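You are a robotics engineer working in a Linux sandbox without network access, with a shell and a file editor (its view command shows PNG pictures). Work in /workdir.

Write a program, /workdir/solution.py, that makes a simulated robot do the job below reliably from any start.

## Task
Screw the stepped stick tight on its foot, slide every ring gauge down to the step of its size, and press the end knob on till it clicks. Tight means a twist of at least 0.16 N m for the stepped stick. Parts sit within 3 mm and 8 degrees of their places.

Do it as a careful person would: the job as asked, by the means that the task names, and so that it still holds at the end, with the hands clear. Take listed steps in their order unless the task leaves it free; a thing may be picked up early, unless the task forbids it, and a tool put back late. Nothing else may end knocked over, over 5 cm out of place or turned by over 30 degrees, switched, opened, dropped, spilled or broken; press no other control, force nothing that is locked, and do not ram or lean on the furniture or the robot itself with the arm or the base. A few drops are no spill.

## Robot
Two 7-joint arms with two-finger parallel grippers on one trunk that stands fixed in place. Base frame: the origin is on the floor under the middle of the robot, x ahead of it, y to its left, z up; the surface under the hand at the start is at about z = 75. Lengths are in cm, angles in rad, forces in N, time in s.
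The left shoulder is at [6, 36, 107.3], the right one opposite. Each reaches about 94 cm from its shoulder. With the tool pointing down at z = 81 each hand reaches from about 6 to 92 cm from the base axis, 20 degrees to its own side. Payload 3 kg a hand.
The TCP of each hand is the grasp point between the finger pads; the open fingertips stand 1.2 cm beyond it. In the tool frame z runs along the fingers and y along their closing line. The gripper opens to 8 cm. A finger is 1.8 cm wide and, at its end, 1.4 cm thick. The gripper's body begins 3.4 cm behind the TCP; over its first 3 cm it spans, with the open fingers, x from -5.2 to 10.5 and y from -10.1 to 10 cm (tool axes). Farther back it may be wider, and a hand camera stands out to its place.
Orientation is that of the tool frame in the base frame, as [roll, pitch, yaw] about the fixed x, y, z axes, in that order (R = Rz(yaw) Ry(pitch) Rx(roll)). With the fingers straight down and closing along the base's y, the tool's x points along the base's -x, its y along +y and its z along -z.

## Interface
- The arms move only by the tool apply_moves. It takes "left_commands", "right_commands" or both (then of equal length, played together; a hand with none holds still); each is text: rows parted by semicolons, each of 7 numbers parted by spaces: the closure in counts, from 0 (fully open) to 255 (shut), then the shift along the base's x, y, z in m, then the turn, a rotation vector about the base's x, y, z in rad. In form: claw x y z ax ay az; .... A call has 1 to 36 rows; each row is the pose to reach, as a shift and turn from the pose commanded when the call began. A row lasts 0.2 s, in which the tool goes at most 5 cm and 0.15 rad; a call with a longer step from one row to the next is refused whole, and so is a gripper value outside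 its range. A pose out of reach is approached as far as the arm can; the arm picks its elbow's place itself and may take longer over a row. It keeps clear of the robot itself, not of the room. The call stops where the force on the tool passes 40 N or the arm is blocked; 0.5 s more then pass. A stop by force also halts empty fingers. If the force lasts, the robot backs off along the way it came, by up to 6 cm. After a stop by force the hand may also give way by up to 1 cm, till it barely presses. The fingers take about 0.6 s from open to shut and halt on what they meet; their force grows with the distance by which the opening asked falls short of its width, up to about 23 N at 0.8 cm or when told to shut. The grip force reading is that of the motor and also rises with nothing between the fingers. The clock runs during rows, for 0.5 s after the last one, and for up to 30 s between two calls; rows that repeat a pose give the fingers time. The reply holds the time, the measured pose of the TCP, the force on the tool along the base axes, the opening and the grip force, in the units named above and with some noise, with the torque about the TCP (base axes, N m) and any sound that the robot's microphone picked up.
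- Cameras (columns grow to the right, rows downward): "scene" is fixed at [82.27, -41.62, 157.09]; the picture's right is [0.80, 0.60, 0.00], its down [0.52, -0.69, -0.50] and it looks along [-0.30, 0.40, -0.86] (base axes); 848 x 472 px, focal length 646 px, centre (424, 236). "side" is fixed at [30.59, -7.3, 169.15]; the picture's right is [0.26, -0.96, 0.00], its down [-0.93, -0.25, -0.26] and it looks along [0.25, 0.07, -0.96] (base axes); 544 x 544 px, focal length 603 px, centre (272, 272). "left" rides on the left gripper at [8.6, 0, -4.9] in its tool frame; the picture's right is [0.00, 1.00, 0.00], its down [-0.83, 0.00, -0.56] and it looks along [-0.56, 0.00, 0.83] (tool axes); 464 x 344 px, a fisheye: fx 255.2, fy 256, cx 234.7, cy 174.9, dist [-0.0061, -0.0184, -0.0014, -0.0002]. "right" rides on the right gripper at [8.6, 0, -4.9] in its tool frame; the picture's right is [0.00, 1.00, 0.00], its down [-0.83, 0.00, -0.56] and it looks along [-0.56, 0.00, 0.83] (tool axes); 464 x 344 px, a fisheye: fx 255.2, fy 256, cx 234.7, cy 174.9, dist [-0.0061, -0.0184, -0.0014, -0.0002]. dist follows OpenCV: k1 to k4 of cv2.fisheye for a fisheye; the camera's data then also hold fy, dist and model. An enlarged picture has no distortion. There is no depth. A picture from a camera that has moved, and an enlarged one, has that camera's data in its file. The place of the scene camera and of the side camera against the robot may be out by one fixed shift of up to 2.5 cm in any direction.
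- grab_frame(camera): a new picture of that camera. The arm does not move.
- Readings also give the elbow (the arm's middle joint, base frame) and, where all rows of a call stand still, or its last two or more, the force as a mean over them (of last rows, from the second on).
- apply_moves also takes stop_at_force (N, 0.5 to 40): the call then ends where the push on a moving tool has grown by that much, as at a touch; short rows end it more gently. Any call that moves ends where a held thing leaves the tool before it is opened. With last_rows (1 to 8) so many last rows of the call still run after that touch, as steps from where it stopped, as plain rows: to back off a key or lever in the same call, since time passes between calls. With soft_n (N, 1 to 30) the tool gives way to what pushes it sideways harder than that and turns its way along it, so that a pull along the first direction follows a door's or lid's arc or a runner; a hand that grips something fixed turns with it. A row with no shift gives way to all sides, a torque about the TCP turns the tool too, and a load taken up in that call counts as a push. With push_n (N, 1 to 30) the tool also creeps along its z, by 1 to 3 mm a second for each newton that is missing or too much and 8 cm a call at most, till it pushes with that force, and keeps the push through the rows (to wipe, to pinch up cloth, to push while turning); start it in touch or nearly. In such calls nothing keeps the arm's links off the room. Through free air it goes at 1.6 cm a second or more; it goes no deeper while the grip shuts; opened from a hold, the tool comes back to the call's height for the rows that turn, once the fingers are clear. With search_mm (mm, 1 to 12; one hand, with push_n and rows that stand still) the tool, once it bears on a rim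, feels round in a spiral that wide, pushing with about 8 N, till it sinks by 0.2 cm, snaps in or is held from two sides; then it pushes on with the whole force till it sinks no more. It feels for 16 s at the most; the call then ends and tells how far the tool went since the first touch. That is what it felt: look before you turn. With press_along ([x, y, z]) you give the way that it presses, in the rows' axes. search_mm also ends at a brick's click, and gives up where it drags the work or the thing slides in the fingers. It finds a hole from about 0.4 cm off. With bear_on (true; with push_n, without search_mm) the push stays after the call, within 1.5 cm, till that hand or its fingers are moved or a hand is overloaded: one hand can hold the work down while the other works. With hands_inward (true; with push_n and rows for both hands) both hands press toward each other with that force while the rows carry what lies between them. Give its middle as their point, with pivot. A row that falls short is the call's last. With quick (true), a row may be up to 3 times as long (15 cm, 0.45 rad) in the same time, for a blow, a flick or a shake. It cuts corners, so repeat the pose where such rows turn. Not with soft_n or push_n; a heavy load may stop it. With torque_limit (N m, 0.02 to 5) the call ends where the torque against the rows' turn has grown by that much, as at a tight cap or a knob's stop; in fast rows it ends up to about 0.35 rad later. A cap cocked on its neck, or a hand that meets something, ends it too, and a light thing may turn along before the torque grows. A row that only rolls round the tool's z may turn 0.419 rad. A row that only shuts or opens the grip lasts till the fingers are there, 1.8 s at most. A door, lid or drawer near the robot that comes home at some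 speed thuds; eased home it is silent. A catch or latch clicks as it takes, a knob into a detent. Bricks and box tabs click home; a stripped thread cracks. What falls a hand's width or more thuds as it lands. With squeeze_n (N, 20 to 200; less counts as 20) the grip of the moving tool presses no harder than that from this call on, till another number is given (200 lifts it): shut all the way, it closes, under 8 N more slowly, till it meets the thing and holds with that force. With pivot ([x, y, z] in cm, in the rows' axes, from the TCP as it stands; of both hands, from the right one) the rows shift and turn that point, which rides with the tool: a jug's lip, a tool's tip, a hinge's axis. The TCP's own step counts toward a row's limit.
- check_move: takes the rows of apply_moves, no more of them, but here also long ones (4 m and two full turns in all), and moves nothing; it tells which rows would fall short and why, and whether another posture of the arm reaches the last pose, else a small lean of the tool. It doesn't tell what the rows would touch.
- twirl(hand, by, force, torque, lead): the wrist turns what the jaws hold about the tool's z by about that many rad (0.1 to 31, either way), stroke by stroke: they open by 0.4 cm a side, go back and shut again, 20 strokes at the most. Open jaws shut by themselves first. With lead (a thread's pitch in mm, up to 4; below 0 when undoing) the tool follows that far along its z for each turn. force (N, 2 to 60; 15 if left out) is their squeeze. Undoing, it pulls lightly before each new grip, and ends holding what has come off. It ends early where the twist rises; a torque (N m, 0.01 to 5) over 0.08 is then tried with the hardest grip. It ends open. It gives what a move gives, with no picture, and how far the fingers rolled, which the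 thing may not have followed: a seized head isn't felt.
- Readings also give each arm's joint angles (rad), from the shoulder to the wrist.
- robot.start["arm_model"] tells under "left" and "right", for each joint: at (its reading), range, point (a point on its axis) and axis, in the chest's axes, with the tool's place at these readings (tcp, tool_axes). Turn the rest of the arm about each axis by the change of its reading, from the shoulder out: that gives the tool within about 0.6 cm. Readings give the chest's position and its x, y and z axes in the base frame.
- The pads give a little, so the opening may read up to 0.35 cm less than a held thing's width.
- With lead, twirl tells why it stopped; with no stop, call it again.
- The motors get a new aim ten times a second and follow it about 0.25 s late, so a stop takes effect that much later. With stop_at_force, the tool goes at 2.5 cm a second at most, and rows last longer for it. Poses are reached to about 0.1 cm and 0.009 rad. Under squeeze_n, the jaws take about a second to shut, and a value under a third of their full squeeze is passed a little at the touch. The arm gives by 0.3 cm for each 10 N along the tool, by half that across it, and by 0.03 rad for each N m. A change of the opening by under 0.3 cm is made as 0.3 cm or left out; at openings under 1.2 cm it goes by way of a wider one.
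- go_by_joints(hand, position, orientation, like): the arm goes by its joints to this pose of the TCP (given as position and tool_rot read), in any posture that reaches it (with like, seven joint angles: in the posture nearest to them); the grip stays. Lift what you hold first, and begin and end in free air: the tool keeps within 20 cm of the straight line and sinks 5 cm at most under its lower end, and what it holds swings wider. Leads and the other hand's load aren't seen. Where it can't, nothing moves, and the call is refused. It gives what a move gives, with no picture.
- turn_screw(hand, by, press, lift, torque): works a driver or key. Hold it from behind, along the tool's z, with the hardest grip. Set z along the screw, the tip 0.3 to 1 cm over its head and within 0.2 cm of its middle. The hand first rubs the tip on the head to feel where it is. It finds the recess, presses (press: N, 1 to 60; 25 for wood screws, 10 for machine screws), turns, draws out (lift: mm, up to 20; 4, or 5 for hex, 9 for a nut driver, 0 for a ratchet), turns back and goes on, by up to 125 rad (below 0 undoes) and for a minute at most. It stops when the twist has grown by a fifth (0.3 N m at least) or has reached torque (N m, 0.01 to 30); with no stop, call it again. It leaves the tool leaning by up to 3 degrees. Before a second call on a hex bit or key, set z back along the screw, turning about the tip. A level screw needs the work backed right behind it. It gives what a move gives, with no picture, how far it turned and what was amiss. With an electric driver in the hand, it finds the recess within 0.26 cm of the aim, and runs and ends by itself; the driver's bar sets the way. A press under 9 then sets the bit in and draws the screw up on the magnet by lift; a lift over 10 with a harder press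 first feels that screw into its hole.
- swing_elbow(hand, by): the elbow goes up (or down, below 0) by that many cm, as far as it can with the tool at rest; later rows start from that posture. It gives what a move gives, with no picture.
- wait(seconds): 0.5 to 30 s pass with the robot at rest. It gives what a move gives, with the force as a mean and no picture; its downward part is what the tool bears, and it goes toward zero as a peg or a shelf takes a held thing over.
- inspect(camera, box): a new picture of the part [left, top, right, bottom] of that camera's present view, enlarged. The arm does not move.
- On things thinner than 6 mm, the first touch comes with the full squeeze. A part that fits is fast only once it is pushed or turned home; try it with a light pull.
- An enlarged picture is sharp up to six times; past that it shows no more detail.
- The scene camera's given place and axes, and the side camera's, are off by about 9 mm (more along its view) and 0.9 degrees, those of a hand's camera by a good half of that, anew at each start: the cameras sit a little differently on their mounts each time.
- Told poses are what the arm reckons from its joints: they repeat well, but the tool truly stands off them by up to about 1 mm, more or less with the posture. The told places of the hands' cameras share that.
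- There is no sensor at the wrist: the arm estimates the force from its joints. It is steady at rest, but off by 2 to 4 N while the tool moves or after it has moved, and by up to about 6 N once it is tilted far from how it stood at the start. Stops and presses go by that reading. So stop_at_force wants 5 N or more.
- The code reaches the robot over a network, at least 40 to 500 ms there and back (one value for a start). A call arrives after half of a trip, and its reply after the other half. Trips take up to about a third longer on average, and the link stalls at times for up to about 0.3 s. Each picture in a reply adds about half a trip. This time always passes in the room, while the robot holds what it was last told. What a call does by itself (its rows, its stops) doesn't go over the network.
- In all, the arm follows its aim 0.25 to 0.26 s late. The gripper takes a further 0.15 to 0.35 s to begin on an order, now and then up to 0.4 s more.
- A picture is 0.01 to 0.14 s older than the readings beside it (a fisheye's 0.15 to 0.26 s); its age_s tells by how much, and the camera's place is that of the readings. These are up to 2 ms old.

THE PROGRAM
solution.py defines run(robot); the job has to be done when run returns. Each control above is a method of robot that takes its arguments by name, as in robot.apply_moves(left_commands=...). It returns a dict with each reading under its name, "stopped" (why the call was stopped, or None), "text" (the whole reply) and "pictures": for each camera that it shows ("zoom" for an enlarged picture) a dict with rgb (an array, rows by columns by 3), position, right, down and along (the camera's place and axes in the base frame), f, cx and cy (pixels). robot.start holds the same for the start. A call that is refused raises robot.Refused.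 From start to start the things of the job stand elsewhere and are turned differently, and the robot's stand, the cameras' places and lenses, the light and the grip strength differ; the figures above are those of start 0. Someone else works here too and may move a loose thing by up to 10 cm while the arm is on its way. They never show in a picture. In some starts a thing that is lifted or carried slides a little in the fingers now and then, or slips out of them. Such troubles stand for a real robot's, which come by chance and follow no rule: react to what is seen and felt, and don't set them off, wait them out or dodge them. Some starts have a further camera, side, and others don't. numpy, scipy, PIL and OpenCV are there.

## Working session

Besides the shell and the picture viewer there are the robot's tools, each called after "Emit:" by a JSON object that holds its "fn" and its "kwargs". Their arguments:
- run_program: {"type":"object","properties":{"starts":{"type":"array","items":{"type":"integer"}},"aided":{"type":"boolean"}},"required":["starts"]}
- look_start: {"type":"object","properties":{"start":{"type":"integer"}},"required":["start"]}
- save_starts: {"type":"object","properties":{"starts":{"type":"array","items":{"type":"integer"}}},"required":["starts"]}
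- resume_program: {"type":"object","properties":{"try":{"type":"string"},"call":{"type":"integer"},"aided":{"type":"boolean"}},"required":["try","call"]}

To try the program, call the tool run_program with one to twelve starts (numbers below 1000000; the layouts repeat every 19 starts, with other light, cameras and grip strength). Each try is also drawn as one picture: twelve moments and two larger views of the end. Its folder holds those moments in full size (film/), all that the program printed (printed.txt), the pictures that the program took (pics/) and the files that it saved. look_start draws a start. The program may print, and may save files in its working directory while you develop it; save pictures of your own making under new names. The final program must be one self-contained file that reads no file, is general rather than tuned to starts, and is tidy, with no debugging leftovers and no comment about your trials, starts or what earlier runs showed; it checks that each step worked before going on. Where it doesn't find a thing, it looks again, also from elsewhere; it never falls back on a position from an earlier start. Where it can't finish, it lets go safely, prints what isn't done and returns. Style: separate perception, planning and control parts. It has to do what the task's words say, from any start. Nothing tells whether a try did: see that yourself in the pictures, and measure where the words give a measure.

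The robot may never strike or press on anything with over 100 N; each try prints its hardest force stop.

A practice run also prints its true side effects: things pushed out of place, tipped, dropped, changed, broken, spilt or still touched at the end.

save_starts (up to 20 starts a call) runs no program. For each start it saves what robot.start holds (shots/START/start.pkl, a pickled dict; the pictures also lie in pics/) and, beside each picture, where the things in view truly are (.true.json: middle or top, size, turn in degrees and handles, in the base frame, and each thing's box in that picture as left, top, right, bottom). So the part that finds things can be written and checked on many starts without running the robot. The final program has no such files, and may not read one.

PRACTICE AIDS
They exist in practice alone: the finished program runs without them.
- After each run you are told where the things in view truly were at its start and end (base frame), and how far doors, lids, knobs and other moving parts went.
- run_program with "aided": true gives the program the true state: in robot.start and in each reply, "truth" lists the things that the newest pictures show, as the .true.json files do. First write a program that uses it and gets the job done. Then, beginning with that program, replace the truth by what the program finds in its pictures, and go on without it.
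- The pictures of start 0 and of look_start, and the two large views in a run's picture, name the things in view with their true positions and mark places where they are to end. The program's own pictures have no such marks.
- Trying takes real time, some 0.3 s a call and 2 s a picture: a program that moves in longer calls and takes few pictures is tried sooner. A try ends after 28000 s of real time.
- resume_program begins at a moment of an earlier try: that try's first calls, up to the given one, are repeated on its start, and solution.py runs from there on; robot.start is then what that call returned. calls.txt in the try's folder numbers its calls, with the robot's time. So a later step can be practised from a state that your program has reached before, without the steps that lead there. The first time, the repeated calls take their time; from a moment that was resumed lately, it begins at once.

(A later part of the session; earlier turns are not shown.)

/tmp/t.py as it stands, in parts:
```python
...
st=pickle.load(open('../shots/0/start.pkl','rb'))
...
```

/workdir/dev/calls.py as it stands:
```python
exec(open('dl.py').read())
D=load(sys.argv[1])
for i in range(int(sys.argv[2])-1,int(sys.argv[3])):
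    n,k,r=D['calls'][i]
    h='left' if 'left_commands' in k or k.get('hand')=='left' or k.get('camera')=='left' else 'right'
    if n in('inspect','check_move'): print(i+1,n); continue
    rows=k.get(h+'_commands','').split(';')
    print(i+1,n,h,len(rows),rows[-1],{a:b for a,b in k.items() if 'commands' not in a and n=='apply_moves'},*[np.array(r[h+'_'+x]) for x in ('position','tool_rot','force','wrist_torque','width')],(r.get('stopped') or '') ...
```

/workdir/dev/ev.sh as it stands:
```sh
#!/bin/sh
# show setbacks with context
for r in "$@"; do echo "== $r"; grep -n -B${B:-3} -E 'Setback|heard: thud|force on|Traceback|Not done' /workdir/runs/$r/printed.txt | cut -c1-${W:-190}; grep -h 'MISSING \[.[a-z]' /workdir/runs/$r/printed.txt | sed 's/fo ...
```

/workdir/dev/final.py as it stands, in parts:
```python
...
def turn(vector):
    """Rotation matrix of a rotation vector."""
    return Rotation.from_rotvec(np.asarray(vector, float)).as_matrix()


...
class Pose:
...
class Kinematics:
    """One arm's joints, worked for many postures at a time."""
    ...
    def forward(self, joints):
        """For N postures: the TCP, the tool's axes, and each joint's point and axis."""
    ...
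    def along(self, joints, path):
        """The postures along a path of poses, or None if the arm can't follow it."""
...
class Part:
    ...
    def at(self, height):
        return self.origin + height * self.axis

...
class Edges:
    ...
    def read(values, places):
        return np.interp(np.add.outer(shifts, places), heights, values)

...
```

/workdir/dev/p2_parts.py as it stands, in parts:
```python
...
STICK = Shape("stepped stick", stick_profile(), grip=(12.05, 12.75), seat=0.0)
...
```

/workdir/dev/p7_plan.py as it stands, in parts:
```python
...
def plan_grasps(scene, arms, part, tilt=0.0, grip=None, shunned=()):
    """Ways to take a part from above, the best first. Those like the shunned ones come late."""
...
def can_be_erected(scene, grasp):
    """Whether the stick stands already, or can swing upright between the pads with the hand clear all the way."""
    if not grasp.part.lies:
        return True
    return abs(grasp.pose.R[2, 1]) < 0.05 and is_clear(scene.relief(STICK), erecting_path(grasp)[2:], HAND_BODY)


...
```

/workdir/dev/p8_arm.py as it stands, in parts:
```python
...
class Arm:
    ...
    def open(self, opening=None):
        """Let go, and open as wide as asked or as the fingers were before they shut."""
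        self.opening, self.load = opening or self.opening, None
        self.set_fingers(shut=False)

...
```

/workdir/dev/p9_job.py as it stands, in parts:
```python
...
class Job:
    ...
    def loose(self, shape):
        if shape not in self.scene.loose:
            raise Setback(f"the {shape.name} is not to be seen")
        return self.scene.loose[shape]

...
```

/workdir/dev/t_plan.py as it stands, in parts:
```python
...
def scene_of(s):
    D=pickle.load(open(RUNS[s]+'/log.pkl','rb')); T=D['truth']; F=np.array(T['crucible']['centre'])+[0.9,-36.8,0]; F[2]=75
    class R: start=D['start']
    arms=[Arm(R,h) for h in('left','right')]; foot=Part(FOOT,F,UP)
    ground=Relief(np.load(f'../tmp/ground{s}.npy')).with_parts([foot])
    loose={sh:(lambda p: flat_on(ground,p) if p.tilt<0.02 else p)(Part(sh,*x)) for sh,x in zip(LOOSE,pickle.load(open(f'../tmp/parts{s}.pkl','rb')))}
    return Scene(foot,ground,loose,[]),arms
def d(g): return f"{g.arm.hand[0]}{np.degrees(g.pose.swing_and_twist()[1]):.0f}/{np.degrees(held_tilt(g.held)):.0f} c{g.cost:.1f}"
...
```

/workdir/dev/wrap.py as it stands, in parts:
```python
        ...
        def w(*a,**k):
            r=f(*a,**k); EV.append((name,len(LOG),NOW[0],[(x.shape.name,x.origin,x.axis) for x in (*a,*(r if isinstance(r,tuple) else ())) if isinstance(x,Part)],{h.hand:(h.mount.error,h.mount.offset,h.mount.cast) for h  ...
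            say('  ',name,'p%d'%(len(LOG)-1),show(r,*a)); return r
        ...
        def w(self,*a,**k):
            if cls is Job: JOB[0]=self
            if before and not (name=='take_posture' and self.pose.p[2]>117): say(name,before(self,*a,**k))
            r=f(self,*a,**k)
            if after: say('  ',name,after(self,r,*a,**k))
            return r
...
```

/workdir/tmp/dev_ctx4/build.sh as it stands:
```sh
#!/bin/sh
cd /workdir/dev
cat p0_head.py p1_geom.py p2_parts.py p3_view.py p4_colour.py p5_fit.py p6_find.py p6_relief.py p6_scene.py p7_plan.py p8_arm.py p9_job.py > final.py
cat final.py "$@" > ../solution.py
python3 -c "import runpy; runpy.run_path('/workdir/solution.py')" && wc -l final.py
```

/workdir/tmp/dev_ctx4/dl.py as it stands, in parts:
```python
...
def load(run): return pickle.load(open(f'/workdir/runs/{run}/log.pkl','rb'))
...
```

```bash
cd /workdir/dev; ./build.sh wrap.py; sed -n '/def mount_stick/,/def erect/p' p9_job.py; timeout 550 python3 t_plan.py 2>&1 | cut -c1-250
```

```text
2255 final.py
    def mount_stick(self):
        """Stand the stick on the foot's stud."""
        scene, stick, obstacle = self.scene, self.loose(STICK), self.in_the_way()
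        grasps = [] if obstacle else [grasp for grasp in self.grasps(stick) if can_be_erected(scene, grasp)]
        if not grasps:
            return self.put_aside(obstacle or stick)
        grasp = self.take(grasps)
        if not grasp:
            return
        arm = grasp.arm
        if stick.lies:
            self.erect(grasp)
        arm.rise(2.0, step=0.7)
        self.insert(arm, 0.25, 0.8)
        arm.open()
        scene.stand.append(scene.place_of(STICK))

    def erect(self, grasp):
 1 stick l34/-96 c0.2 tight r-4x21 |blu(4) l-153/28 c6.3 d3.1 |ora l-70/38 c1.5 d0.3 |gre l10/38 c1.5 d0.0 |pur r-20/38 c1.5 |yel r-10/38 c1.4 |red l-0/38 c1.4 |tea r60/38 c1.5 |end l-0/0 c0.1 6s
 2 stick NO ['l44/96 c0.5'] tight l36x21 |blu l20/38 c1.7 d1.9 |ora r60/38 c1.5 d0.3 |gre r60/38 c1.5 d0.0 |pur r60/38 c1.5 |yel r175/33 c1.4 |red r-60/38 c1.6 |tea l-70/38 c1.5 |end(9) l-0/0 c0.3 7s
 3 stick NO ['l116/-101 c0.5'] tight r-4x21 |blu(5) RELOC r120/21 c3.3 early l78/5 c2.4 |ora l20/38 c1.5 d0.3 |gre r-20/32 c2.7 d3.2 |pur r50/38 c1.4 |yel r100/38 c1.6 |red r80/32 c2.5 |tea r-10/38 c1.6 |end(8) l-160/0 c0.8 6s
 4 stick l-31/-96 c0.2 tight l26x21 |blu r50/38 c1.4 d1.9 |ora(10) l-80/38 c1.8 d0.3 |gre(9) r-10/38 c1.7 d0.0 |pur r-60/38 c1.6 |yel l10/38 c1.4 |red(10) r20/12 c2.5 |tea(11) r20/12 c2.9 |end l-110/0 c0.3 5s
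 5 stick l132/-90 c0.5 tight l26x21 |blu l60/38 c1.9 d1.9 |ora r40/38 c1.4 d0.3 |gre(10) l-0/38 c1.9 d0.0 |pur r133/45 c0.7 |yel(11) r20/12 c2.7 |red(11) r10/12 c2.5 |tea(9) r-20/38 c1.5 |end(8) r20/0 c0.4 5s
 6 stick l103/-90 c0.4 tight l36x21 |blu l20/38 c1.5 d1.9 |ora l-70/38 c1.5 d0.3 |gre(11) l-70/38 c1.5 d0.0 |pur l20/38 c1.7 |yel(9) r-0/38 c1.8 |red(12) r-89/80 c2.7 |tea(10) l-101/32 c1.2 |end l-90/0 c0.2 6s
 7 stick NO ['l64/-90 c0.3'] tight r-4x21 |blu(9) l-80/38 c1.5 d1.9 |ora l10/38 c1.9 d0.3 |gre l30/38 c1.5 d0.0 |pur r14/47 c2.9 |yel(12) l-70/38 c1.5 |red(10) l10/38 c1.8 |tea r150/38 c1.8 |end(12) l-30/0 c0.8 5s
 8 stick l144/96 c0.6 tight l36x21 |blu r50/38 c1.4 d1.9 |ora(11) RELOC l40/12 c3.2 early l40/12 c2.5 |gre r-10/38 c1.7 d0.0 |pur r50/38 c1.5 |yel r-20/38 c1.5 |red r50/38 c1.5 |tea l10/38 c1.4 |end l-0/0 c0.1 7s
 9 stick l67/101 c0.3 tight r-4x21 |blu(9) l20/38 c1.5 d1.9 |ora l20/38 c1.5 d0.3 |gre r70/38 c1.5 d0.0 |pur r-20/38 c1.5 |yel(10) l40/12 c2.7 |red(4) l-147/19 c3.3 |tea r-60/38 c1.6 |end l-20/0 c0.4 5s
10 stick NO ['l-2/-96 c0.1'] tight l36x21 |blu r50/38 c1.4 d1.9 |ora r70/38 c1.5 d0.3 |gre(5) RELOC l14/-4 c4.5 early l-16/-7 c2.0 |pur(6) r-60/-14 c7.4 |yel l30/38 c1.5 |red r-0/38 c1.4 |tea l20/38 c1.5 |end r20/24 c1.2 6s
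11 stick l24/-101 c1.6 tight r-4x21 |blu(10) l20/38 c1.5 d1.9 |ora(9) RELOC l80/12 c6.9 early l60/0 c5.4 |gre r-20/38 c1.5 d0.0 |pur l20/38 c1.5 |yel(8) l20/38 c1.6 |red r-1/61 c2.2 |tea r60/38 c1.5 |end l176/-58 c3.4 5s
13 stick NO ['l-31/96 c0.6'] tight r-4x21 |blu RELOC r20/32 c1.7 early r150/0 c1.6 |ora r-30/38 c1.5 d0.3 |gre r-10/38 c1.9 d0.0 |pur(9) l-130/24 c2.6 |yel r70/38 c1.5 |red l20/38 c1.5 |tea r-20/38 c1.5 |end l-10/0 c0.0 7s
14 stick NO ['l72/-90 c0.9'] tight l26x21 |blu r70/38 c1.5 d1.9 |ora(7) l-70/38 c2.2 d0.2 |gre r-10/38 c1.5 d0.0 |pur r-20/38 c1.5 |yel r-12/74 c1.7 |red(12) l10/38 c1.4 |tea r-10/38 c1.9 |end l-20/38 c2.0 6s
15 stick NO ['r-109/-96 c1.2'] tight l26x21 |blu(9) r-10/38 c1.8 d1.9 |ora r-91/28 c2.1 d0.6 |gre r50/38 c1.4 d0.0 |pur r110/38 c1.6 |yel(9) r104/35 c3.0 |red r-10/38 c1.7 |tea r-10/38 c1.5 |end r10/0 c0.0 5s
18 stick r-140/85 c0.6 tight l16x21 |blu r60/38 c1.5 d1.9 |ora l-20/38 c1.7 d0.3 |gre(10) r-20/38 c1.5 d0.0 |pur(12) r-10/38 c1.6 |yel r40/38 c1.4 |red(10) r-0/38 c1.9 |tea r40/38 c1.4 |end(4) r-10/12 c3.4 6s
19 stick l24/-90 c0.2 tight l26x21 |blu r-30/38 c1.5 d1.9 |ora l10/38 c1.7 d0.3 |gre r-10/32 c1.7 d3.2 |pur(9) l10/38 c1.7 |yel r-10/32 c1.7 |red(5) l41/29 c6.6 |tea(8) r-20/38 c1.6 |end l-140/0 c0.4 5s
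```

```bash
cd /workdir/dev; cat > s6.py <<'E'
exec(open('t_plan.py').read().split("def one")[0])
for s in (2,3,7,10,13,14,15):
    sc,arms=scene_of(s); st=sc.loose[STICK]
    G=plan_grasps(sc,arms,st)
    print(s,st.at(12.4),len(G),[(d(g),bool(can_be_erected(sc,g))) for g in G[:30:3]])
E
python3 s6.py; grep -c "put_aside stepped" ../runs/02[79]*/printed.txt ../runs/030*/printed.txt
```

```text
2 [75.86667199  7.29229897 75.63072817] 0 []
3 [71.52553709  9.19870715 75.63806924] 0 []
7 [65.7816379  23.57897291 76.65      ] 0 []
10 [62.83277089 20.42769628 75.63057471] 0 []
13 [81.01839241 11.6489996  75.62615618] 0 []
14 [77.80803884 -0.58864436 76.65      ] 0 []
15 [80.18065063  1.19445878 75.63133896] 0 []
../runs/027_start20/printed.txt:0
../runs/027_start21/printed.txt:0
../runs/027_start22/printed.txt:1
../runs/027_start26/printed.txt:0
../runs/027_start29/printed.txt:8
../runs/027_start30/printed.txt:0
../runs/027_start33/printed.txt:0
../runs/027_start34/printed.txt:1
../runs/029_start21/printed.txt:1
../runs/029_start29/printed.txt:1
../runs/029_start30/printed.txt:0
../runs/029_start34/printed.txt:1
../runs/030_start37/printed.txt:0
../runs/030_start38/printed.txt:0
../runs/030_start49/printed.txt:0
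../runs/030_start53/printed.txt:1
```

Emit:
{"fn": "run_program", "kwargs": {"starts": [37,42,43,45], "aided": true}}

```text
start 37: the program ran to its end; ended at 974 s after 361 calls; force stops 0; side effects: none; picture: runs/031_start37/film.png
truly, at the start (base frame, cm): blue ring gauge middle [52.9, -27.1, 75.4], turned 31.0 degrees; orange ring gauge middle [79.5, 1.6, 75.4], turned 4.0 degrees; green ring gauge middle [65.3, -16.9, 76.4], turned 29.0 degrees; purple ring gauge middle [59.1, -5.3, 75.4], turned -164.0 degrees; yellow ring gauge middle [75.4, -31.8, 76.4], turned -156.0 degrees; red ring gauge middle [64.6, -0.4, 75.4], turned 105.0 degrees; teal ring gauge middle [72.8, -40.8, 75.4], turned -94.0 degrees; stepped stick middle [74.0, -7.7, 77.2], turned -38.0 degrees; end knob middle [67.6, -5.6, 76.9], turned 27.0 degrees; stick board middle [68.5, 8.5, 76.0], turned -90.0 degrees; crucible carriage middle [60.0, 28.0, 75.9], turned -93.0 degrees; crucible middle [69.6, 28.3, 76.8], turned -80.0 degrees; flask cradle middle [60.0, 36.5, 76.3], turned -86.0 degrees; plaster flask middle [69.5, 37.0, 78.3], turned -90.0 degrees; flask chock middle [69.5, 37.0, 76.2], turned -90.0 degrees
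truly, at the end (base frame, cm): blue ring gauge middle [70.5, -8.5, 78.9], turned -39.0 degrees; orange ring gauge middle [70.5, -8.5, 80.4], turned 5.0 degrees; green ring gauge middle [70.5, -8.5, 82.0], turned 48.0 degrees; purple ring gauge middle [70.5, -8.5, 83.6], turned -155.0 degrees; yellow ring gauge middle [70.5, -8.5, 85.2], turned 162.0 degrees; red ring gauge middle [70.5, -8.5, 86.8], turned 154.0 degrees; teal ring gauge middle [70.5, -8.5, 88.4], turned -114.0 degrees; stepped stick middle [70.5, -8.5, 83.6], turned 175.0 degrees; end knob middle [70.5, -8.5, 90.6], turned 26.0 degrees
llow ring gauge
  745 #271    find_again p71 yellow 0.87 moved[-0.06  0.18  0.  ] tilt 0.0 err[-0.04  0.05  0.05] tilt 0/0
  752 #274    take right h40 t38 c1.4 w2.01 z77.47
  770 #281    find_in_hand p72 yellow 0.73 moved[-0.1   0.13 -0.09] tilt 0.4 err[-0.09  0.07 -0.1 ] tilt 0/0
  770 #281    axis_as_seen p72 [-0. -0.  0.]
  777 #283      down 5.51 of 6.84 TOUCH F [-1.1  0.2  1.5] over 1.41
  788 #288    find_on_stick p73 yellow 0.52 over -0.01 err[-0.05  0.02  0.04] tilt 6/1
  788 #288 slide_on_ring red ring gauge
  805 #295    find_again p74 red ri 0.93 moved[0.01 0.02 0.  ] tilt 0.0 err[-0.02  0.13  0.05] tilt 0/0
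  813 #298    take left h-70 t38 c2.0 w1.85 z76.51
  830 #304    find_in_hand p75 red ri 0.75 moved[-0.08 -0.04 -0.03] tilt 0.2 err[-0.11  0.05 -0.02] tilt 0/0
  830 #304    axis_as_seen p75 [0.01 0.03 0.  ]
  836 #306      down 3.82 of 5.20 TOUCH F [0.1 1.  2.4] over 1.46
  847 #311    find_on_stick p76 red ri 0.91 over -0.01 err[-0.07  0.02  0.04] tilt 2/1
  847 #311 slide_on_ring teal ring gauge
  866 #318    find_again p77 teal r 0.81 moved[-0.07  0.01  0.  ] tilt 0.0 err[-0.08  0.03  0.05] tilt 0/0
  873 #321    take right h40 t38 c1.4 w1.62 z76.46
  892 #328    find_in_hand p78 teal r 0.72 moved[-0.17  0.17 -0.1 ] tilt 1.3 err[-0.19  0.01 -0.09] tilt 1/1
  892 #328    axis_as_seen p78 [-0.02 -0.02  0.  ]
  897 #330      down 2.30 of 3.65 TOUCH F [-0.1  1.5  1.4] over 1.43
  908 #335    find_on_stick p79 teal r 0.82 over 0.01 err[-0.03  0.02  0.06] tilt 3/1
  908 #335 put_on_knob 
  927 #342    find_again p80 end kn 0.84 moved[-0.01  0.03  0.  ] tilt 0.0 err[-0.02  0.06  0.05] tilt 0/0
  936 #345    take left h-20 t0 c0.4 w1.81 z76.46
  944 #350    find_in_hand p81 end kn 0.80 moved[-0.08  0.04  0.03] tilt 0.1 err[-0.18  0.12  0.03] tilt 0/0
  944 #350    axis_as_seen p81 [0.01 0.06 0.  ]
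  948 #352      down 0.85 of 0.83  F [-0.3  2.  -1.1] over 1.23
  955 #353     apply_moves stopped in row 2 (left hand): it sank and bears again, or is held from two sides; the commanded pose is now the measured one ['heard: snap']
  955 #353    feel_down ['the left tool went since the first touch: [-0.07, 0.03, -0.1]', 'stopped in row 2 (left hand): it sank and bears again, or is held from two sides; the commanded pose is now the measured one']
  966 #358    find_on_stick p82 end kn 0.68 over 0.03 err[-0.07  0.02  0.03] tilt 0/0
Done: the stick is tight, and the rings and the knob are on.
  974 #361 END pics 83 cpu 59 elbow ymax 43 ymin -49 zmin 108

start 42: the program ran to its end; ended at 901 s after 350 calls; force stops 0; side effects: none; picture: runs/031_start42/film.png
truly, at the start (base frame, cm): blue ring gauge middle [76.5, -25.4, 75.4], turned -108.0 degrees; orange ring gauge middle [72.9, 3.2, 75.4], turned -57.0 degrees; green ring gauge middle [56.3, -3.9, 75.4], turned -48.0 degrees; purple ring gauge middle [42.5, -16.4, 75.4], turned 128.0 degrees; yellow ring gauge middle [75.8, 12.6, 75.4], turned -158.0 degrees; red ring gauge middle [74.7, -6.8, 75.4], turned -106.0 degrees; teal ring gauge middle [76.5, -1.4, 75.4], turned 79.0 degrees; stepped stick middle [53.0, 5.0, 76.2], turned 111.0 degrees; end knob middle [59.0, 21.8, 75.9], turned -175.0 degrees; crucible carriage middle [55.0, 33.0, 75.9], turned -93.0 degrees; crucible middle [64.6, 33.3, 76.8], turned -80.0 degrees; plaster flask middle [64.5, 42.0, 78.3], turned -90.0 degrees; stick board middle [64.3, 14.2, 76.0], turned -87.0 degrees; flask cradle middle [55.0, 41.5, 76.3], turned -86.0 degrees; gauge board middle [63.5, -20.5, 75.8], turned -90.0 degrees; flask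 chock middle [64.5, 42.0, 76.2], turned -90.0 degrees
truly, at the end (base frame, cm): blue ring gauge middle [65.5, -3.5, 78.9], turned -159.0 degrees; orange ring gauge middle [65.5, -3.5, 80.4], turned 13.0 degrees; green ring gauge middle [65.5, -3.5, 82.0], turned -38.0 degrees; purple ring gauge middle [65.5, -3.5, 83.6], turned -170.0 degrees; yellow ring gauge middle [65.5, -3.5, 85.2], turned 172.0 degrees; red ring gauge middle [65.5, -3.5, 86.8], turned -111.0 degrees; teal ring gauge middle [65.5, -3.5, 88.4], turned 125.0 degrees; stepped stick middle [65.5, -3.5, 83.6], turned -11.0 degrees; end knob middle [65.5, -3.5, 90.6], turned -87.0 degrees; flask cradle middle [55.0, 41.5, 76.3], turned -86.0 degrees; crucible carriage middle [55.0, 33.0, 75.9], turned -93.0 degrees
 err[-0.08  0.06 -0.  ] tilt 2/0
  709 #270    axis_as_seen p74 [0.   0.04 0.  ]
  716 #272      down 5.30 of 6.75 TOUCH F [0.7 0.6 1.9] over 1.53
  728 #277    find_on_stick p75 yellow 0.90 over 0.01 err[-0.05  0.02  0.06] tilt 3/1
  728 #277 slide_on_ring red ring gauge
  748 #285    find_again p76 red ri 0.99 moved[-0.03 -0.02  0.  ] tilt 0.0 err[-0.07  0.03  0.05] tilt 0/0
  756 #288    take right h20 t12 c2.5 w1.87 z76.43
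  764 #293    find_in_hand p77 red ri 0.73 moved[-0.12  0.05 -0.06] tilt 1.8 err[-0.12  0.01 -0.06] tilt 2/0
  764 #293    axis_as_seen p77 [ 0.02 -0.    0.  ]
  770 #295      down 3.88 of 5.24 TOUCH F [-1.  -0.8 -1.9] over 1.44
  781 #300    find_on_stick p78 red ri 0.85 over -0.04 err[-0.01  0.02  0.01] tilt 1/0
  781 #300 slide_on_ring teal ring gauge
  792 #302 take_posture right [0.43 1.06 0.09] -> [0.16 1.15 0.54] at [77. -1. 80.]
  796 #305    find_again p79 teal r 0.94 moved[-0.01 -0.05  0.  ] tilt 0.0 err[0.02 0.07 0.05] tilt 0/0
  804 #308    take right h-30 t12 c3.1 w1.65 z76.47
  812 #313    find_in_hand p80 teal r 0.86 moved[-0.19  0.03 -0.07] tilt 1.8 err[-0.1  -0.02 -0.06] tilt 2/0
  812 #313    axis_as_seen p80 [0.01 0.   0.  ]
  816 #316    find_in_hand p81 teal r 0.87 moved[ 0.02 -0.01 -0.  ] tilt 0.2 err[-0.12 -0.03 -0.04] tilt 0/2
  816 #316    axis_as_seen p81 [-0.   -0.02  0.  ]
  821 #318      down 2.28 of 3.63 TOUCH F [-0.1  0.3 -0.1] over 1.43
  832 #323    find_on_stick p82 teal r 0.80 over 0.03 err[-0.02  0.02  0.08] tilt 2/1
  832 #323 put_on_knob 
  848 #330    find_again p83 end kn 0.85 moved[ 0.09 -0.06  0.  ] tilt 0.0 err[0.05 0.1  0.05] tilt 0/0
  857 #333    take left h-110 t-0 c0.3 w1.76 z76.46
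  872 #339    find_in_hand p84 end kn 0.84 moved[-0.02  0.13 -0.02] tilt 0.4 err[-0.22  0.1  -0.02] tilt 0/0
  872 #339    axis_as_seen p84 [-0.05  0.05  0.  ]
  876 #341      down 0.82 of 0.81  F [ 0.6 -0.2  2. ] over 1.24
  881 #342     apply_moves stopped in row 2 (left hand): it sank and bears again, or is held from two sides; the commanded pose is now the measured one ['heard: snap']
  881 #342    feel_down ['the left tool went since the first touch: [-0.15, 0.05, -0.93]', 'stopped in row 2 (left hand): it sank and bears again, or is held from two sides; the commanded pose is now the measured one']
  891 #347    find_on_stick p85 end kn 0.66 over 0.03 err[-0.05  0.02  0.03] tilt 0/0
Done: the stick is tight, and the rings and the knob are on.
  900 #350 END pics 86 cpu 48 elbow ymax 39 ymin -47 zmin 111

start 43: the program ran to its end; ended at 842 s after 386 calls; force stops 1, the hardest at 40 N; side effects: none; picture: runs/031_start43/film.png
truly, at the start (base frame, cm): blue ring gauge middle [57.1, 2.7, 75.4], turned -17.0 degrees; orange ring gauge middle [72.5, -40.6, 75.4], turned 87.0 degrees; green ring gauge middle [63.7, 0.9, 75.4], turned -71.0 degrees; purple ring gauge middle [52.2, -16.5, 76.0], turned 53.0 degrees; yellow ring gauge middle [75.1, -4.2, 75.4], turned -142.0 degrees; red ring gauge middle [75.2, -14.4, 75.4], turned -32.0 degrees; teal ring gauge middle [56.9, -9.3, 75.4], turned -115.0 degrees; stepped stick middle [53.5, 17.0, 76.7], turned -44.0 degrees; end knob middle [69.2, -1.7, 75.9], turned -115.0 degrees; crucible middle [64.6, 28.3, 76.8], turned -80.0 degrees; crucible carriage middle [55.0, 28.0, 75.9], turned -93.0 degrees; plaster flask middle [64.5, 37.0, 78.3], turned -90.0 degrees; flask cradle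 middle [55.0, 36.5, 76.3], turned -86.0 degrees; stick board middle [61.3, 10.8, 76.0], turned -84.0 degrees; flask chock middle [64.5, 37.0, 76.2], turned -90.0 degrees; gauge board middle [60.4, -24.8, 75.8], turned -89.0 degrees
truly, at the end (base frame, cm): blue ring gauge middle [65.5, -8.5, 78.9], turned -95.0 degrees; orange ring gauge middle [65.5, -8.5, 80.4], turned 35.0 degrees; green ring gauge middle [65.5, -8.5, 82.0], turned -94.0 degrees; purple ring gauge middle [65.5, -8.5, 83.6], turned -94.0 degrees; yellow ring gauge middle [65.5, -8.5, 85.2], turned -155.0 degrees; red ring gauge middle [65.5, -8.5, 86.8], turned -27.0 degrees; teal ring gauge middle [65.5, -8.5, 88.4], turned -95.0 degrees; stepped stick middle [65.5, -8.5, 83.6], turned -29.0 degrees; end knob middle [65.5, -8.5, 90.6], turned -116.0 degrees; flask cradle middle [55.0, 36.5, 76.3], turned -86.0 degrees
  707 #317    find_on_stick p100 yellow 0.91 over 0.03 err[ 0.   -0.05  0.08] tilt 2/1
  707 #317 slide_on_ring red ring gauge
  726 #325    find_again p101 red ri 0.99 moved[-0.01 -0.04  0.  ] tilt 0.0 err[ 0.03 -0.08  0.05] tilt 0/0
  732 #328    take right h20 t12 c2.5 w1.84 z76.49
  739 #333    find_in_hand p102 red ri 0.75 moved[-0.09 -0.1  -0.01] tilt 1.6 err[-0.04 -0.08 -0.01] tilt 2/0
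  739 #333    axis_as_seen p102 [-0.   -0.02  0.  ]
  744 #335      down 3.95 of 5.28 TOUCH F [-2.2  0.2  1.1] over 1.41
  754 #340    find_on_stick p103 red ri 0.88 over 0.00 err[-0.01 -0.05  0.05] tilt 2/1
  754 #340 slide_on_ring teal ring gauge
  757 #342 take_posture right [-0.97  0.71  1.44] -> [-0.44  0.22  0.76] at [ 64. -15. 105.]
  760 #343 take_posture right [-0.42  0.22  0.74] -> [0.13 0.17 0.16] at [ 64. -15. 105.]
  769 #348    find_again p104 teal r 0.80 moved[ 0.02 -0.01  0.  ] tilt 0.0 err[-0.03 -0.01  0.05] tilt 0/0
  775 #351     apply_moves stopped in row 1 (right hand): the force on the tool passed its limit at 40 N (the readings are from after the stop); the commanded pose is now the measured one []
  775 #351    take right h-20 t38 c1.5 w1.66 z76.52
  781 #356    find_in_hand p105 teal r 0.73 moved[ 0.02 -0.13 -0.32] tilt 1.1 err[ 0.01 -0.06  0.04] tilt 1/0
  781 #356    axis_as_seen p105 [-0.02 -0.01  0.  ]
  786 #358      down 3.62 of 3.63  F [0.9 1.  0.2] over 0.09
  795 #363    find_on_stick p106 teal r 0.92 over -0.02 err[ 0.01 -0.06  0.03] tilt 1/1
  795 #363 put_on_knob 
  804 #367    find_again p107 end kn 0.85 moved[-0.07 -0.06  0.  ] tilt 0.0 err[ 0.01 -0.01  0.05] tilt 0/0
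  811 #370    take right h20 t0 c0.4 w1.82 z76.39
  818 #375    find_in_hand p108 end kn 0.77 moved[-0.1  -0.12 -0.06] tilt 0.3 err[-0.12 -0.11 -0.11] tilt 0/1
  818 #375    axis_as_seen p108 [ 0.01 -0.01  0.  ]
  821 #377      down 0.74 of 0.77  F [-0.7 -0.5  0. ] over 1.28
  826 #378     apply_moves stopped in row 2 (right hand): it sank and bears again, or is held from two sides; the commanded pose is now the measured one ['heard: snap']
  826 #378    feel_down ['the right tool went since the first touch: [-0.21, -0.05, -0.87]', 'stopped in row 2 (right hand): it sank and bears again, or is held from two sides; the commanded pose is now the measured one']
  835 #383    find_on_stick p109 end kn 0.72 over 0.01 err[-0.01 -0.05  0.01] tilt 0/0
Done: the stick is tight, and the rings and the knob are on.
  842 #386 END pics 110 cpu 67 elbow ymax 53 ymin -53 zmin 112

start 45: the program ran to its end; ended at 100 s after 83 calls; force stops 0; side effects: none; picture: runs/031_start45/film.png
truly, at the start (base frame, cm): blue ring gauge middle [71.7, 12.6, 75.4], turned 51.0 degrees; orange ring gauge middle [48.4, 0.7, 75.4], turned 58.0 degrees; green ring gauge middle [52.2, 13.1, 75.4], turned 25.0 degrees; purple ring gauge middle [73.2, -6.9, 76.1], turned -59.0 degrees; yellow ring gauge middle [57.4, 14.8, 75.4], turned -48.0 degrees; red ring gauge middle [56.5, 1.6, 75.4], turned 24.0 degrees; teal ring gauge middle [57.1, -16.0, 76.4], turned 95.0 degrees; stepped stick middle [68.2, 28.4, 76.7], turned 151.0 degrees; end knob middle [75.1, 0.1, 75.9], turned 75.0 degrees; stick board middle [64.1, 23.5, 76.0], turned -96.0 degrees; crucible middle [64.6, 43.3, 76.8], turned -80.0 degrees; crucible carriage middle [55.0, 43.0, 75.9], turned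 -93.0 degrees; plaster flask middle [64.5, 52.0, 78.3], turned -90.0 degrees; gauge board middle [64.4, -10.9, 75.8], turned -92.0 degrees; flask cradle middle [55.0, 51.5, 76.3], turned -86.0 degrees; flask chock middle [64.5, 52.0, 76.2], turned -90.0 degrees
truly, at the end (base frame, cm): blue ring gauge middle [71.7, 12.6, 75.4], turned 51.0 degrees; orange ring gauge middle [48.4, 0.7, 75.4], turned 58.0 degrees; green ring gauge middle [52.2, 13.1, 75.4], turned 25.0 degrees; purple ring gauge middle [73.2, -6.9, 76.1], turned -59.0 degrees; yellow ring gauge middle [57.4, 14.8, 75.4], turned -48.0 degrees; red ring gauge middle [56.5, 1.6, 75.4], turned 24.0 degrees; teal ring gauge middle [57.1, -16.0, 76.4], turned 95.0 degrees; stepped stick middle [68.2, 28.4, 76.7], turned 151.0 degrees; end knob middle [75.1, 0.1, 75.9], turned 75.0 degrees; gauge board middle [64.4, -10.9, 75.8], turned -92.0 degrees; crucible carriage middle [55.0, 43.0, 75.9], turned -93.0 degrees
00 #83 {'left_position': array([ 41.99,  35.94, 118.09]), 'left_tool_rot': array([ 3.14, -0.  , -3.14]), 'left_force': array([ 1.6, -1.4,  0.9]), 'left_grasp_force': array(0.1), 'left_joint angles': array([ 0.02, -0.63, -0.01,  2.39, -0.01,  1.39,  0.01]), 'left_elbow': array([ -6.02,  36.31, 137.69]), 'right_position': array([ 46.08, -27.08, 111.43]), 'right_tool_rot': array([-3.13,  0.  , -3.14]), 'right_force': array([0.4, 0.3, 1.2]), 'right_grasp_force': array(0.), 'right_joint angles': array([ 0.61, -0.48, -0.34,  2.42, -0.17,  1.19,  0.36]), 'right_elbow': array([  1.22, -42.62, 138.88]), 'chest position': array([  0.01,  -0.03, 107.3 ])}
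Traceback (most recent call last):
  File "solution.py", line 2327, in run
    try: _run(R())
         ~~~~^^^^^
  File "solution.py", line 2253, in run
    job.work()
    ~~~~~~~~^^
  File "solution.py", line 2231, in work
    step()
    ~~~~^^
  File "solution.py", line 2308, in w
    r=f(self,*a,**k)
  File "solution.py", line 1887, in survey
    self.calibrate()
    ~~~~~~~~~~~~~~^^
  File "solution.py", line 2308, in w
    r=f(self,*a,**k)
  File "solution.py", line 1866, in calibrate
    if self.reach(arm, pose):
       ~~~~~~~~~~^^^^^^^^^^^
  File "solution.py", line 1804, in reach
    self.park(other)
    ~~~~~~~~~^^^^^^^
  File "solution.py", line 1820, in park
    self.go(arm, [arm.parking])
    ~~~~~~~^^^^^^^^^^^^^^^^^^^^
  File "solution.py", line 1815, in go
    if not any(self.reach(arm, goal, poses_between(goal, goal.shifted(-then_down * UP))) for goal in goals):
           ~~~^^^^^^^^^^^^^^^^^^^^^^^^^^^^^^^^^^^^^^^^^^^^^^^^^^^^^^^^^^^^^^^^^^^^^^^^^^^^^^^^^^^^^^^^^^^^^
  File "solution.py", line 1815, in <genexpr>
    if not any(self.reach(arm, goal, poses_between(goal, goal.shifted(-then_down * UP))) for goal in goals):
               ~~~~~~~~~~^^^^^^^^^^^^^^^^^^^^^^^^^^^^^^^^^^^^^^^^^^^^^^^^^^^^^^^^^^^^^^^
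  File "solution.py", line 1809, in reach
    arm.follow(leg)
    ~~~~~~~~~~^^^^^
  File "solution.py", line 1700, in follow
    self.readings = self.call("apply_moves", **self.rows(leg + leg[-1:]), **options)
                    ~~~~~~~~~^^^^^^^^^^^^^^^^^^^^^^^^^^^^^^^^^^^^^^^^^^^^^^^^^^^^^^^
  File "solution.py", line 1669, in call
    reply = getattr(self.robot, control)(**arguments)
  File "solution.py", line 2284, in f
    if STOP_ON_BLOCK: raise KeyError('blocked')
                      ^^^^^^^^^^^^^^^^^^^^^^^^^
KeyError: 'blocked'
  100 #83 END pics 43 cpu 8 elbow ymax 36 ymin -43 zmin 122
```

```bash
cd /workdir/runs; head -5 031_start45/printed.txt | cut -c1-250; cd ../dev; python3 calls.py 031_start45 74 84;  python3 - <<'E'
exec(open('/workdir/dev/dl.py').read())
D=load('031_start45')
for i in range(74,83):
    n,k,r=D['calls'][i]
    if 't' in r: print(i+1,np.array(r['right_joint angles']),r['right_elbow'])
print(D['calls'][82][1]); print(D['calls'][82][2]['text'][-500:])
E
./ev.sh 031_start37 031_start42 031_start43; python3 calls.py 031_start43 348 353; grep -h "find_in_hand.*steppe\|has_turned" ../runs/031*/printed.txt
```

```text
    0 #0 survey 
   40 #32 take_posture right [ 0.38 -0.5  -0.16] -> [ 0.23 -0.5  -0.04] at [ 49. -29. 117.]
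   94 #81 take_posture right [ 0.83  0.01 -0.37] -> [0.25 0.01 0.22] at [ 53. -12. 101.]
  100 #83     apply_moves stopped in row 8 (right hand): the arm was blocked (forearm on something outside); the commanded pose is now the measured one []
  100 #83 {'left_position': array([ 41.99,  35.94, 118.09]), 'left_tool_rot': array([ 3.14, -0.  , -3.14]), 'left_force': array([ 1.6, -1.4,  0.9]), 'left_grasp_force': array(0.1), 'left_joint angles': array([ 0.02, -0.63, -0.01,  2.39, -0.01,  1.39,
74 wait right 1  {} [62.44  5.32 87.63] [ 3.14 -0.01 -3.14] [-1.7 -0.7 -0.2] [ 0.05 -0.36 -0.01] 8.0 
75 inspect
76 check_move
77 apply_moves right 10 0 -0.04937 -0.08557 0.07207 -0.00359 -0.00500 -0.00158 {} [57.49 -3.24 94.81] [3.14 0.01 3.13] [-0.6 -0.2 -1.1] [ 0.09 -0.13 -0.03] 8.0 
78 wait right 1  {} [57.49 -3.24 94.8 ] [3.14 0.01 3.13] [-0.6 -0.3 -1.1] [ 0.1  -0.14 -0.04] 8.0 
79 inspect
80 check_move
81 apply_moves right 7 0 -0.04273 -0.09037 0.06400 -0.00044 0.00138 0.00182 {} [ 53.2 -12.3 101.2] [-3.14  0.   -3.14] [-0.4  0.   0.8] [ 0.1  -0.06  0.1 ] 8.0 
82 go_by_joints right 1  {} [ 53.2  -12.26 101.18] [-3.14  0.   -3.14] [-0.4  0.   0.8] [ 0.08 -0.04  0.09] 8.0 
83 apply_moves right 14 0 -0.11200 -0.23740 0.16820 0.00159 0.00300 -0.00359 {} [ 46.08 -27.08 111.43] [-3.13  0.   -3.14] [0.4 0.3 1.2] [-0.06  0.   -0.06] 8.0 stopped in row 8 (right hand): the arm w
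77 [ 0.86  0.34 -0.31  1.97  0.13  0.85  0.48] [19.59, -24.0, 134.51]
78 [ 0.86  0.34 -0.31  1.97  0.13  0.85  0.48] [19.59, -24.0, 134.51]
81 [ 0.83  0.01 -0.37  2.22  0.    0.91  0.46] [13.62, -32.11, 138.8]
82 [ 0.83  0.01 -0.37  2.22  0.    0.91  0.46] [13.58, -32.0, 138.81]
83 [ 0.61 -0.48 -0.34  2.42 -0.17  1.19  0.36] [1.22, -42.62, 138.88]
{'right_commands': '0 -0.01051 -0.02277 0.01620 0.00263 -0.00028 -0.00790;0 -0.02120 -0.04536 0.03220 0.00252 0.00007 -0.00745;0 -0.03188 -0.06795 0.04820 0.00241 0.00041 -0.00699;0 -0.04256 -0.09054 0.06420 0.00230 0.00076 -0.00654;0 -0.05324 -0.11314 0.08020 0.00219 0.00110 -0.00609;0 -0.06393 -0.13573 0.09620 0.00208 0.00145 -0.00563;0 -0.07461 -0.15832 0.11220 0.00197 0.00179 -0.00518;0 -0.08529 -0.18092 0.12820 0.00186 0.00214 -0.00473;0 -0.09598 -0.20351 0.14420 0.00175 0.00248 -0.00427;0 -0.10666 -0.22610 0.16020 0.00164 0.00283 -0.00382;0 -0.11200 -0.23740 0.16820 0.00159 0.00300 -0.00359;0 -0.11200 -0.23740 0.16820 0.00159 0.00300 -0.00359;0 -0.11200 -0.23740 0.16820 0.00159 0.00300 -0.00359;0 -0.11200 -0.23740 0.16820 0.00159 0.00300 -0.00359'}
, -0.48, -0.339, 2.416, -0.173, 1.189, 0.365]
right_elbow: [1.22, -42.62, 138.88]
right joints allow a turn about the tool's z of: [1.92, -4.887]
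the right forearm leant on something, up to 49 N
chest position: [0.01, -0.03, 107.3]
chest axes: [[1.0, 0.0, -0.0001], [0.0, 1.0, 0.0001], [0.0001, -0.0001, 1.0]]
hardest press of base, trunk or arm so far: 43 N
stops so far: 1
stopped in row 8 (right hand): the arm was blocked (forearm on something outside); the commanded pose is now the measured one
== 031_start37
  974 #361 END pics 83 cpu 59 elbow ymax 43 ymin -49 zmin 108
== 031_start42
  900 #350 END pics 86 cpu 48 elbow ymax 39 ymin -47 zmin 111
== 031_start43
49-  585 #247 slide_on_ring yellow ring gauge
50-  594 #249 take_posture right [0.01 1.03 0.57] -> [-0.18  1.19  0.88] at [75. -4. 80.]
51-  597 #252    find_again p70 yellow 0.00 moved[0. 0. 0.] tilt 0.0 err[-2.12 -7.89  0.05] tilt 0/0
52:Setback: the yellow ring gauge is not where it was.
--
72-  757 #342 take_posture right [-0.97  0.71  1.44] -> [-0.44  0.22  0.76] at [ 64. -15. 105.]
73-  760 #343 take_posture right [-0.42  0.22  0.74] -> [0.13 0.17 0.16] at [ 64. -15. 105.]
74-  769 #348    find_again p104 teal r 0.80 moved[ 0.02 -0.01  0.  ] tilt 0.0 err[-0.03 -0.01  0.05] tilt 0/0
75:  775 #351     apply_moves stopped in row 1 (right hand): the force on the tool passed its limit at 40 N (the readings are from after the stop); the commanded pose is now the measured one
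  842 #386 END pics 110 cpu 67 elbow ymax 53 ymin -53 zmin 112
348 inspect
349 apply_moves right 3 161 -0.00004 0.00021 -0.02053 -0.00106 0.00760 0.00209 {} [56.92 -9.25 78.52] [ 3.14 -0.66 -0.34] [ 0.6  0.6 -0.6] [ 0.08  0.04 -0.14] 2.92 
350 apply_moves right 11 161 -0.00014 -0.00049 -0.02043 0.00157 -0.00399 -0.00486 {'stop_at_force': 7} [56.9  -9.33 76.53] [-3.13 -0.66 -0.36] [0.5 0.1 2.8] [ 0.19 -0.1  -0.02] 2.92 
351 apply_moves right 3 255 0.00000 0.00000 0.00000 0.00000 0.00000 0.00000 {} [56.93 -9.38 76.52] [-3.14 -0.66 -0.36] [0.  1.9 0.5] [ 0.04 -0.07 -0.23] 1.66 stopped in row 1 (right hand): the force
352 apply_moves right 4 255 0.00000 0.00000 0.02000 0.00000 -0.00000 -0.00000 {} [56.88 -9.39 78.48] [-3.14 -0.66 -0.36] [-0.8  0.5  0. ] [ 0.15  0.12 -0.05] 1.61 
353 check_move
  257 #127    find_in_hand p51 steppe 0.66 moved[ 0.55  0.36 -0.31] tilt 4.6 err[-0.03  0.03  0.02] tilt 5/5
  269 #133    find_in_hand p53 steppe 0.66 moved[0.02 0.03 0.01] tilt 0.3 err[0.05 0.14 0.09] tilt 0/0
  489 #170    has_turned p57 (np.True_, 0.58)
  507 #177    has_turned p58 (np.False_, 0.88)
  230 #120    find_in_hand p53 steppe 0.70 moved[ 0.37 -0.27  0.05] tilt 2.2 err[0.02 0.03 0.07] tilt 2/2
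  238 #126    find_in_hand p55 steppe 0.70 moved[ 0.12 -0.01 -0.06] tilt 0.0 err[-0.05  0.06  0.04] tilt 0/0
  423 #159    has_turned p59 (np.True_, 0.48)
  442 #166    has_turned p60 (np.False_, 0.99)
  177 #113    find_in_hand p50 steppe 0.71 moved[-0.09  0.25 -0.15] tilt 2.0 err[0.04 0.01 0.05] tilt 2/2
  187 #119    find_in_hand p52 steppe 0.71 moved[-0.2   0.11  0.02] tilt 0.6 err[-0.01 -0.07  0.04] tilt 1/1
  372 #152    has_turned p56 (np.True_, 0.46)
  388 #159    has_turned p57 (np.False_, 0.97)Traceback (most recent call last):
  File "/workdir/dev/calls.py", line 4, in <module>
    n,k,r=D['calls'][i]
          ~~~~~~~~~~^^^
IndexError: list index out of range
```

View /workdir/runs/031_start45/film.png

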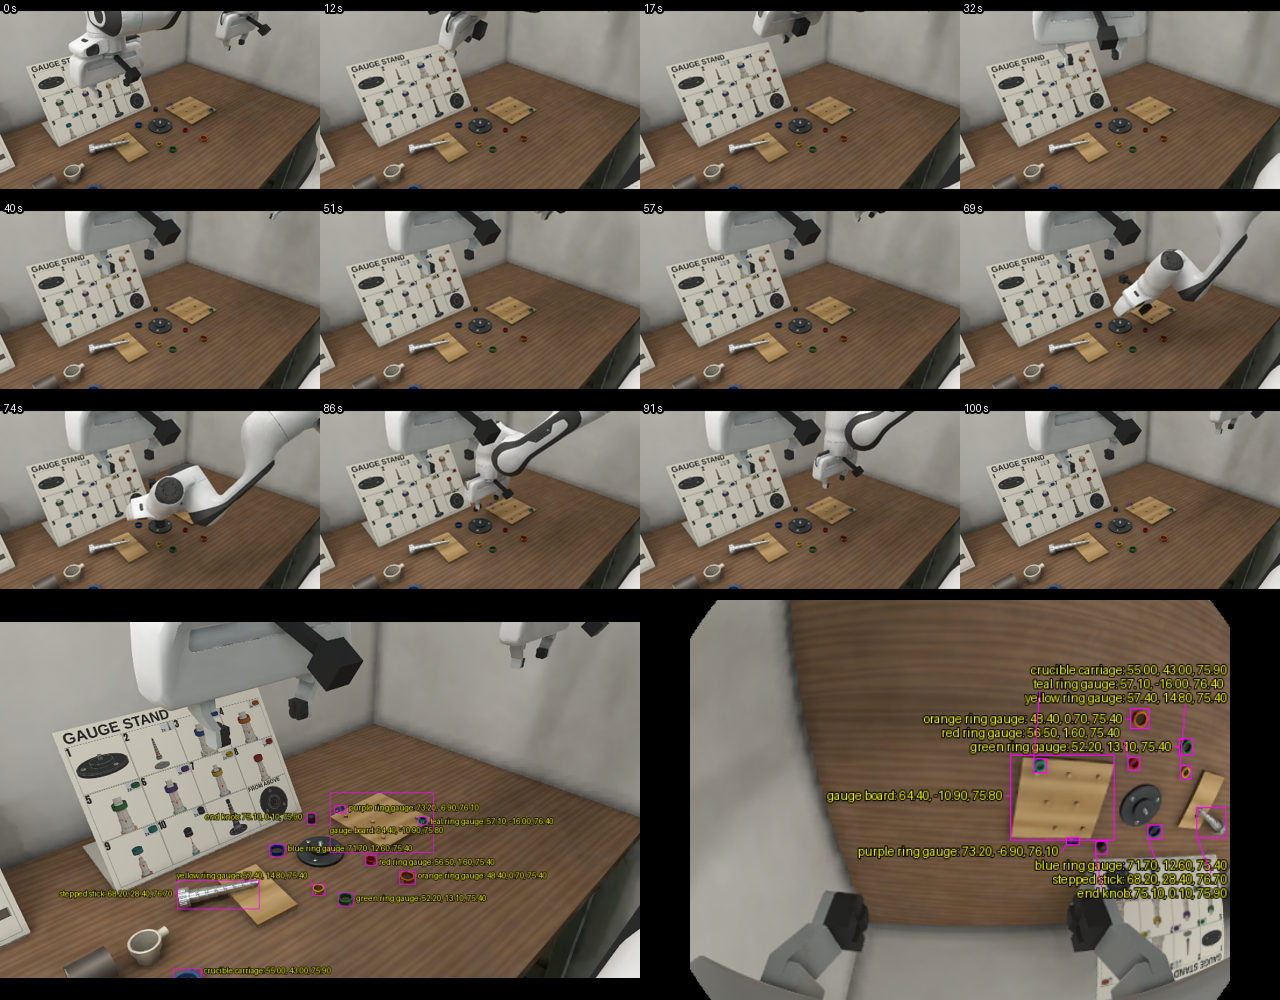

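```bash
cd /workdir/dev; cat > s7.py <<'E'
exec(open('dl.py').read())
import os
for run in sorted(os.listdir('/workdir/runs')):
    if run<'027': continue
    try: D=load(run)
    except Exception: continue
    last=D['start']
    for i,(n,k,r) in enumerate(D.get('calls',[])):
        if n=='go_by_joints':
            h=k['hand']; a=np.array(last[h+'_joint angles']); w=np.array(k['like']); b=np.array(r[h+'_joint angles'])
            e=np.abs(b-w).max()
            if e>0.12 or abs(a[1])<0.1: print(run,i+1,h,a[:3],w[:3],b[:3],'%.2f'%e,'%.1fs'%(r['t']-last['t']),[l for l in r['text'].split('\n') if not l.startswith(('t:','left_','right_','chest','left j','right j'))])
        if 't' in r: last=r
E
python3 s7.py | cut -c1-230
```

```text
027_start30 544 right [ 2.22  0.85 -2.49] [ 0.   -0.63 -0.  ] [ 1.54 -0.4  -0.99] 1.54 4.1s ['the right forearm leant on something, up to 122 N', 'stops so far: 1', 'stopped (right hand): the arm was blocked (forearm on something 
030_start49 80 right [ 0.83  0.03 -0.35] [0.25 0.03 0.23] [0.27 0.03 0.21] 0.02 1.8s []
031_start45 82 right [ 0.83  0.01 -0.37] [0.25 0.01 0.22] [ 0.83  0.01 -0.37] 0.58 1.9s []
```

```bash
cd /workdir/dev; cat > s8.py <<'E'
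exec(open('dl.py').read())
import os
from multiprocessing import Pool
def one(run):
    D=load(run); S=D['start']; last=S; out=[]
    K={h:Kinematics(S['arm_model'][h],S['chest position'],S['chest axes']) for h in('left','right')}
    for i,(n,k,r) in enumerate(D['calls']):
        if n=='apply_moves' and not r.get('stopped'):
            h='left' if 'left_commands' in k else 'right'
            rows=np.array([[float(x) for x in q.split()] for q in k[h+'_commands'].split(';')])
            if len(rows)>4:
                P=np.array(last[h+'_position']); R=Rotation.from_euler('xyz',last[h+'_tool_rot']).as_matrix()
                path=[Pose(P+100*w[1:4],turn(w[4:])@R) for w in rows]
                q=K[h].along(np.array(last[h+'_joint angles']),path)
                if q is not None:
                    e=K[h].forward(q[-1])[2][0,3]; a=K[h].forward(np.array(r[h+'_joint angles']))[2][0,3]
                    out.append((np.linalg.norm(e-a),(abs(a[1])-abs(e[1])),a[2]-e[2],abs(a[1]),a[2],len(rows),run,i+1))
        if 't' in r: last=r
    return out
O=sum(Pool(2).map(one,[r for r in sorted(os.listdir('/workdir/runs')) if r>='030']),[])
A=np.array([o[:6] for o in O]); print(len(A),np.percentile(A[:,0],[50,90,99,100]))
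print('outward',np.percentile(A[:,1],[50,90,99,100]),'down',np.percentile(-A[:,2],[50,90,99,100]))
for o in sorted(O,key=lambda o:-o[1])[:10]: print(np.array(o[:6]),o[6:])
print()
for o in sorted(O,key=lambda o:o[2])[:6]: print(np.array(o[:6]),o[6:])
E
python3 s8.py
```

```text
797 [0.12 0.38 0.84 3.18]
outward [0.01 0.23 0.65 2.72] down [-0.    0.07  0.24  1.9 ]
[  3.18   2.72  -1.21  53.1  133.79   7.  ] ('031_start43', 278)
[  2.88   2.09  -1.9   54.22 117.63  30.  ] ('030_start37', 496)
[  1.51   1.31  -0.41  31.65 128.52  29.  ] ('031_start37', 130)
[  1.47   1.23  -0.49  51.86 134.92  29.  ] ('031_start43', 277)
[  0.89   0.86  -0.17  44.36 136.81  19.  ] ('030_start49', 448)
[  0.83   0.82   0.12  30.35 137.49  29.  ] ('030_start37', 170)
[  0.73   0.71   0.14  29.33 137.12  21.  ] ('031_start42', 279)
[  0.7    0.68  -0.14  43.24 136.99  26.  ] ('030_start53', 101)
[  0.66   0.65   0.05  32.23 137.76  29.  ] ('030_start38', 474)
[  0.6    0.58  -0.12  44.72 136.73  21.  ] ('030_start49', 108)

[  2.88   2.09  -1.9   54.22 117.63  30.  ] ('030_start37', 496)
[  3.18   2.72  -1.21  53.1  133.79   7.  ] ('031_start43', 278)
[  1.47   1.23  -0.49  51.86 134.92  29.  ] ('031_start43', 277)
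[  1.51   1.31  -0.41  31.65 128.52  29.  ] ('031_start37', 130)
[  0.76   0.56  -0.38  50.37 135.49  28.  ] ('031_start43', 261)
[  0.7   -0.58  -0.29  17.83 130.06  29.  ] ('030_start49', 766)
```

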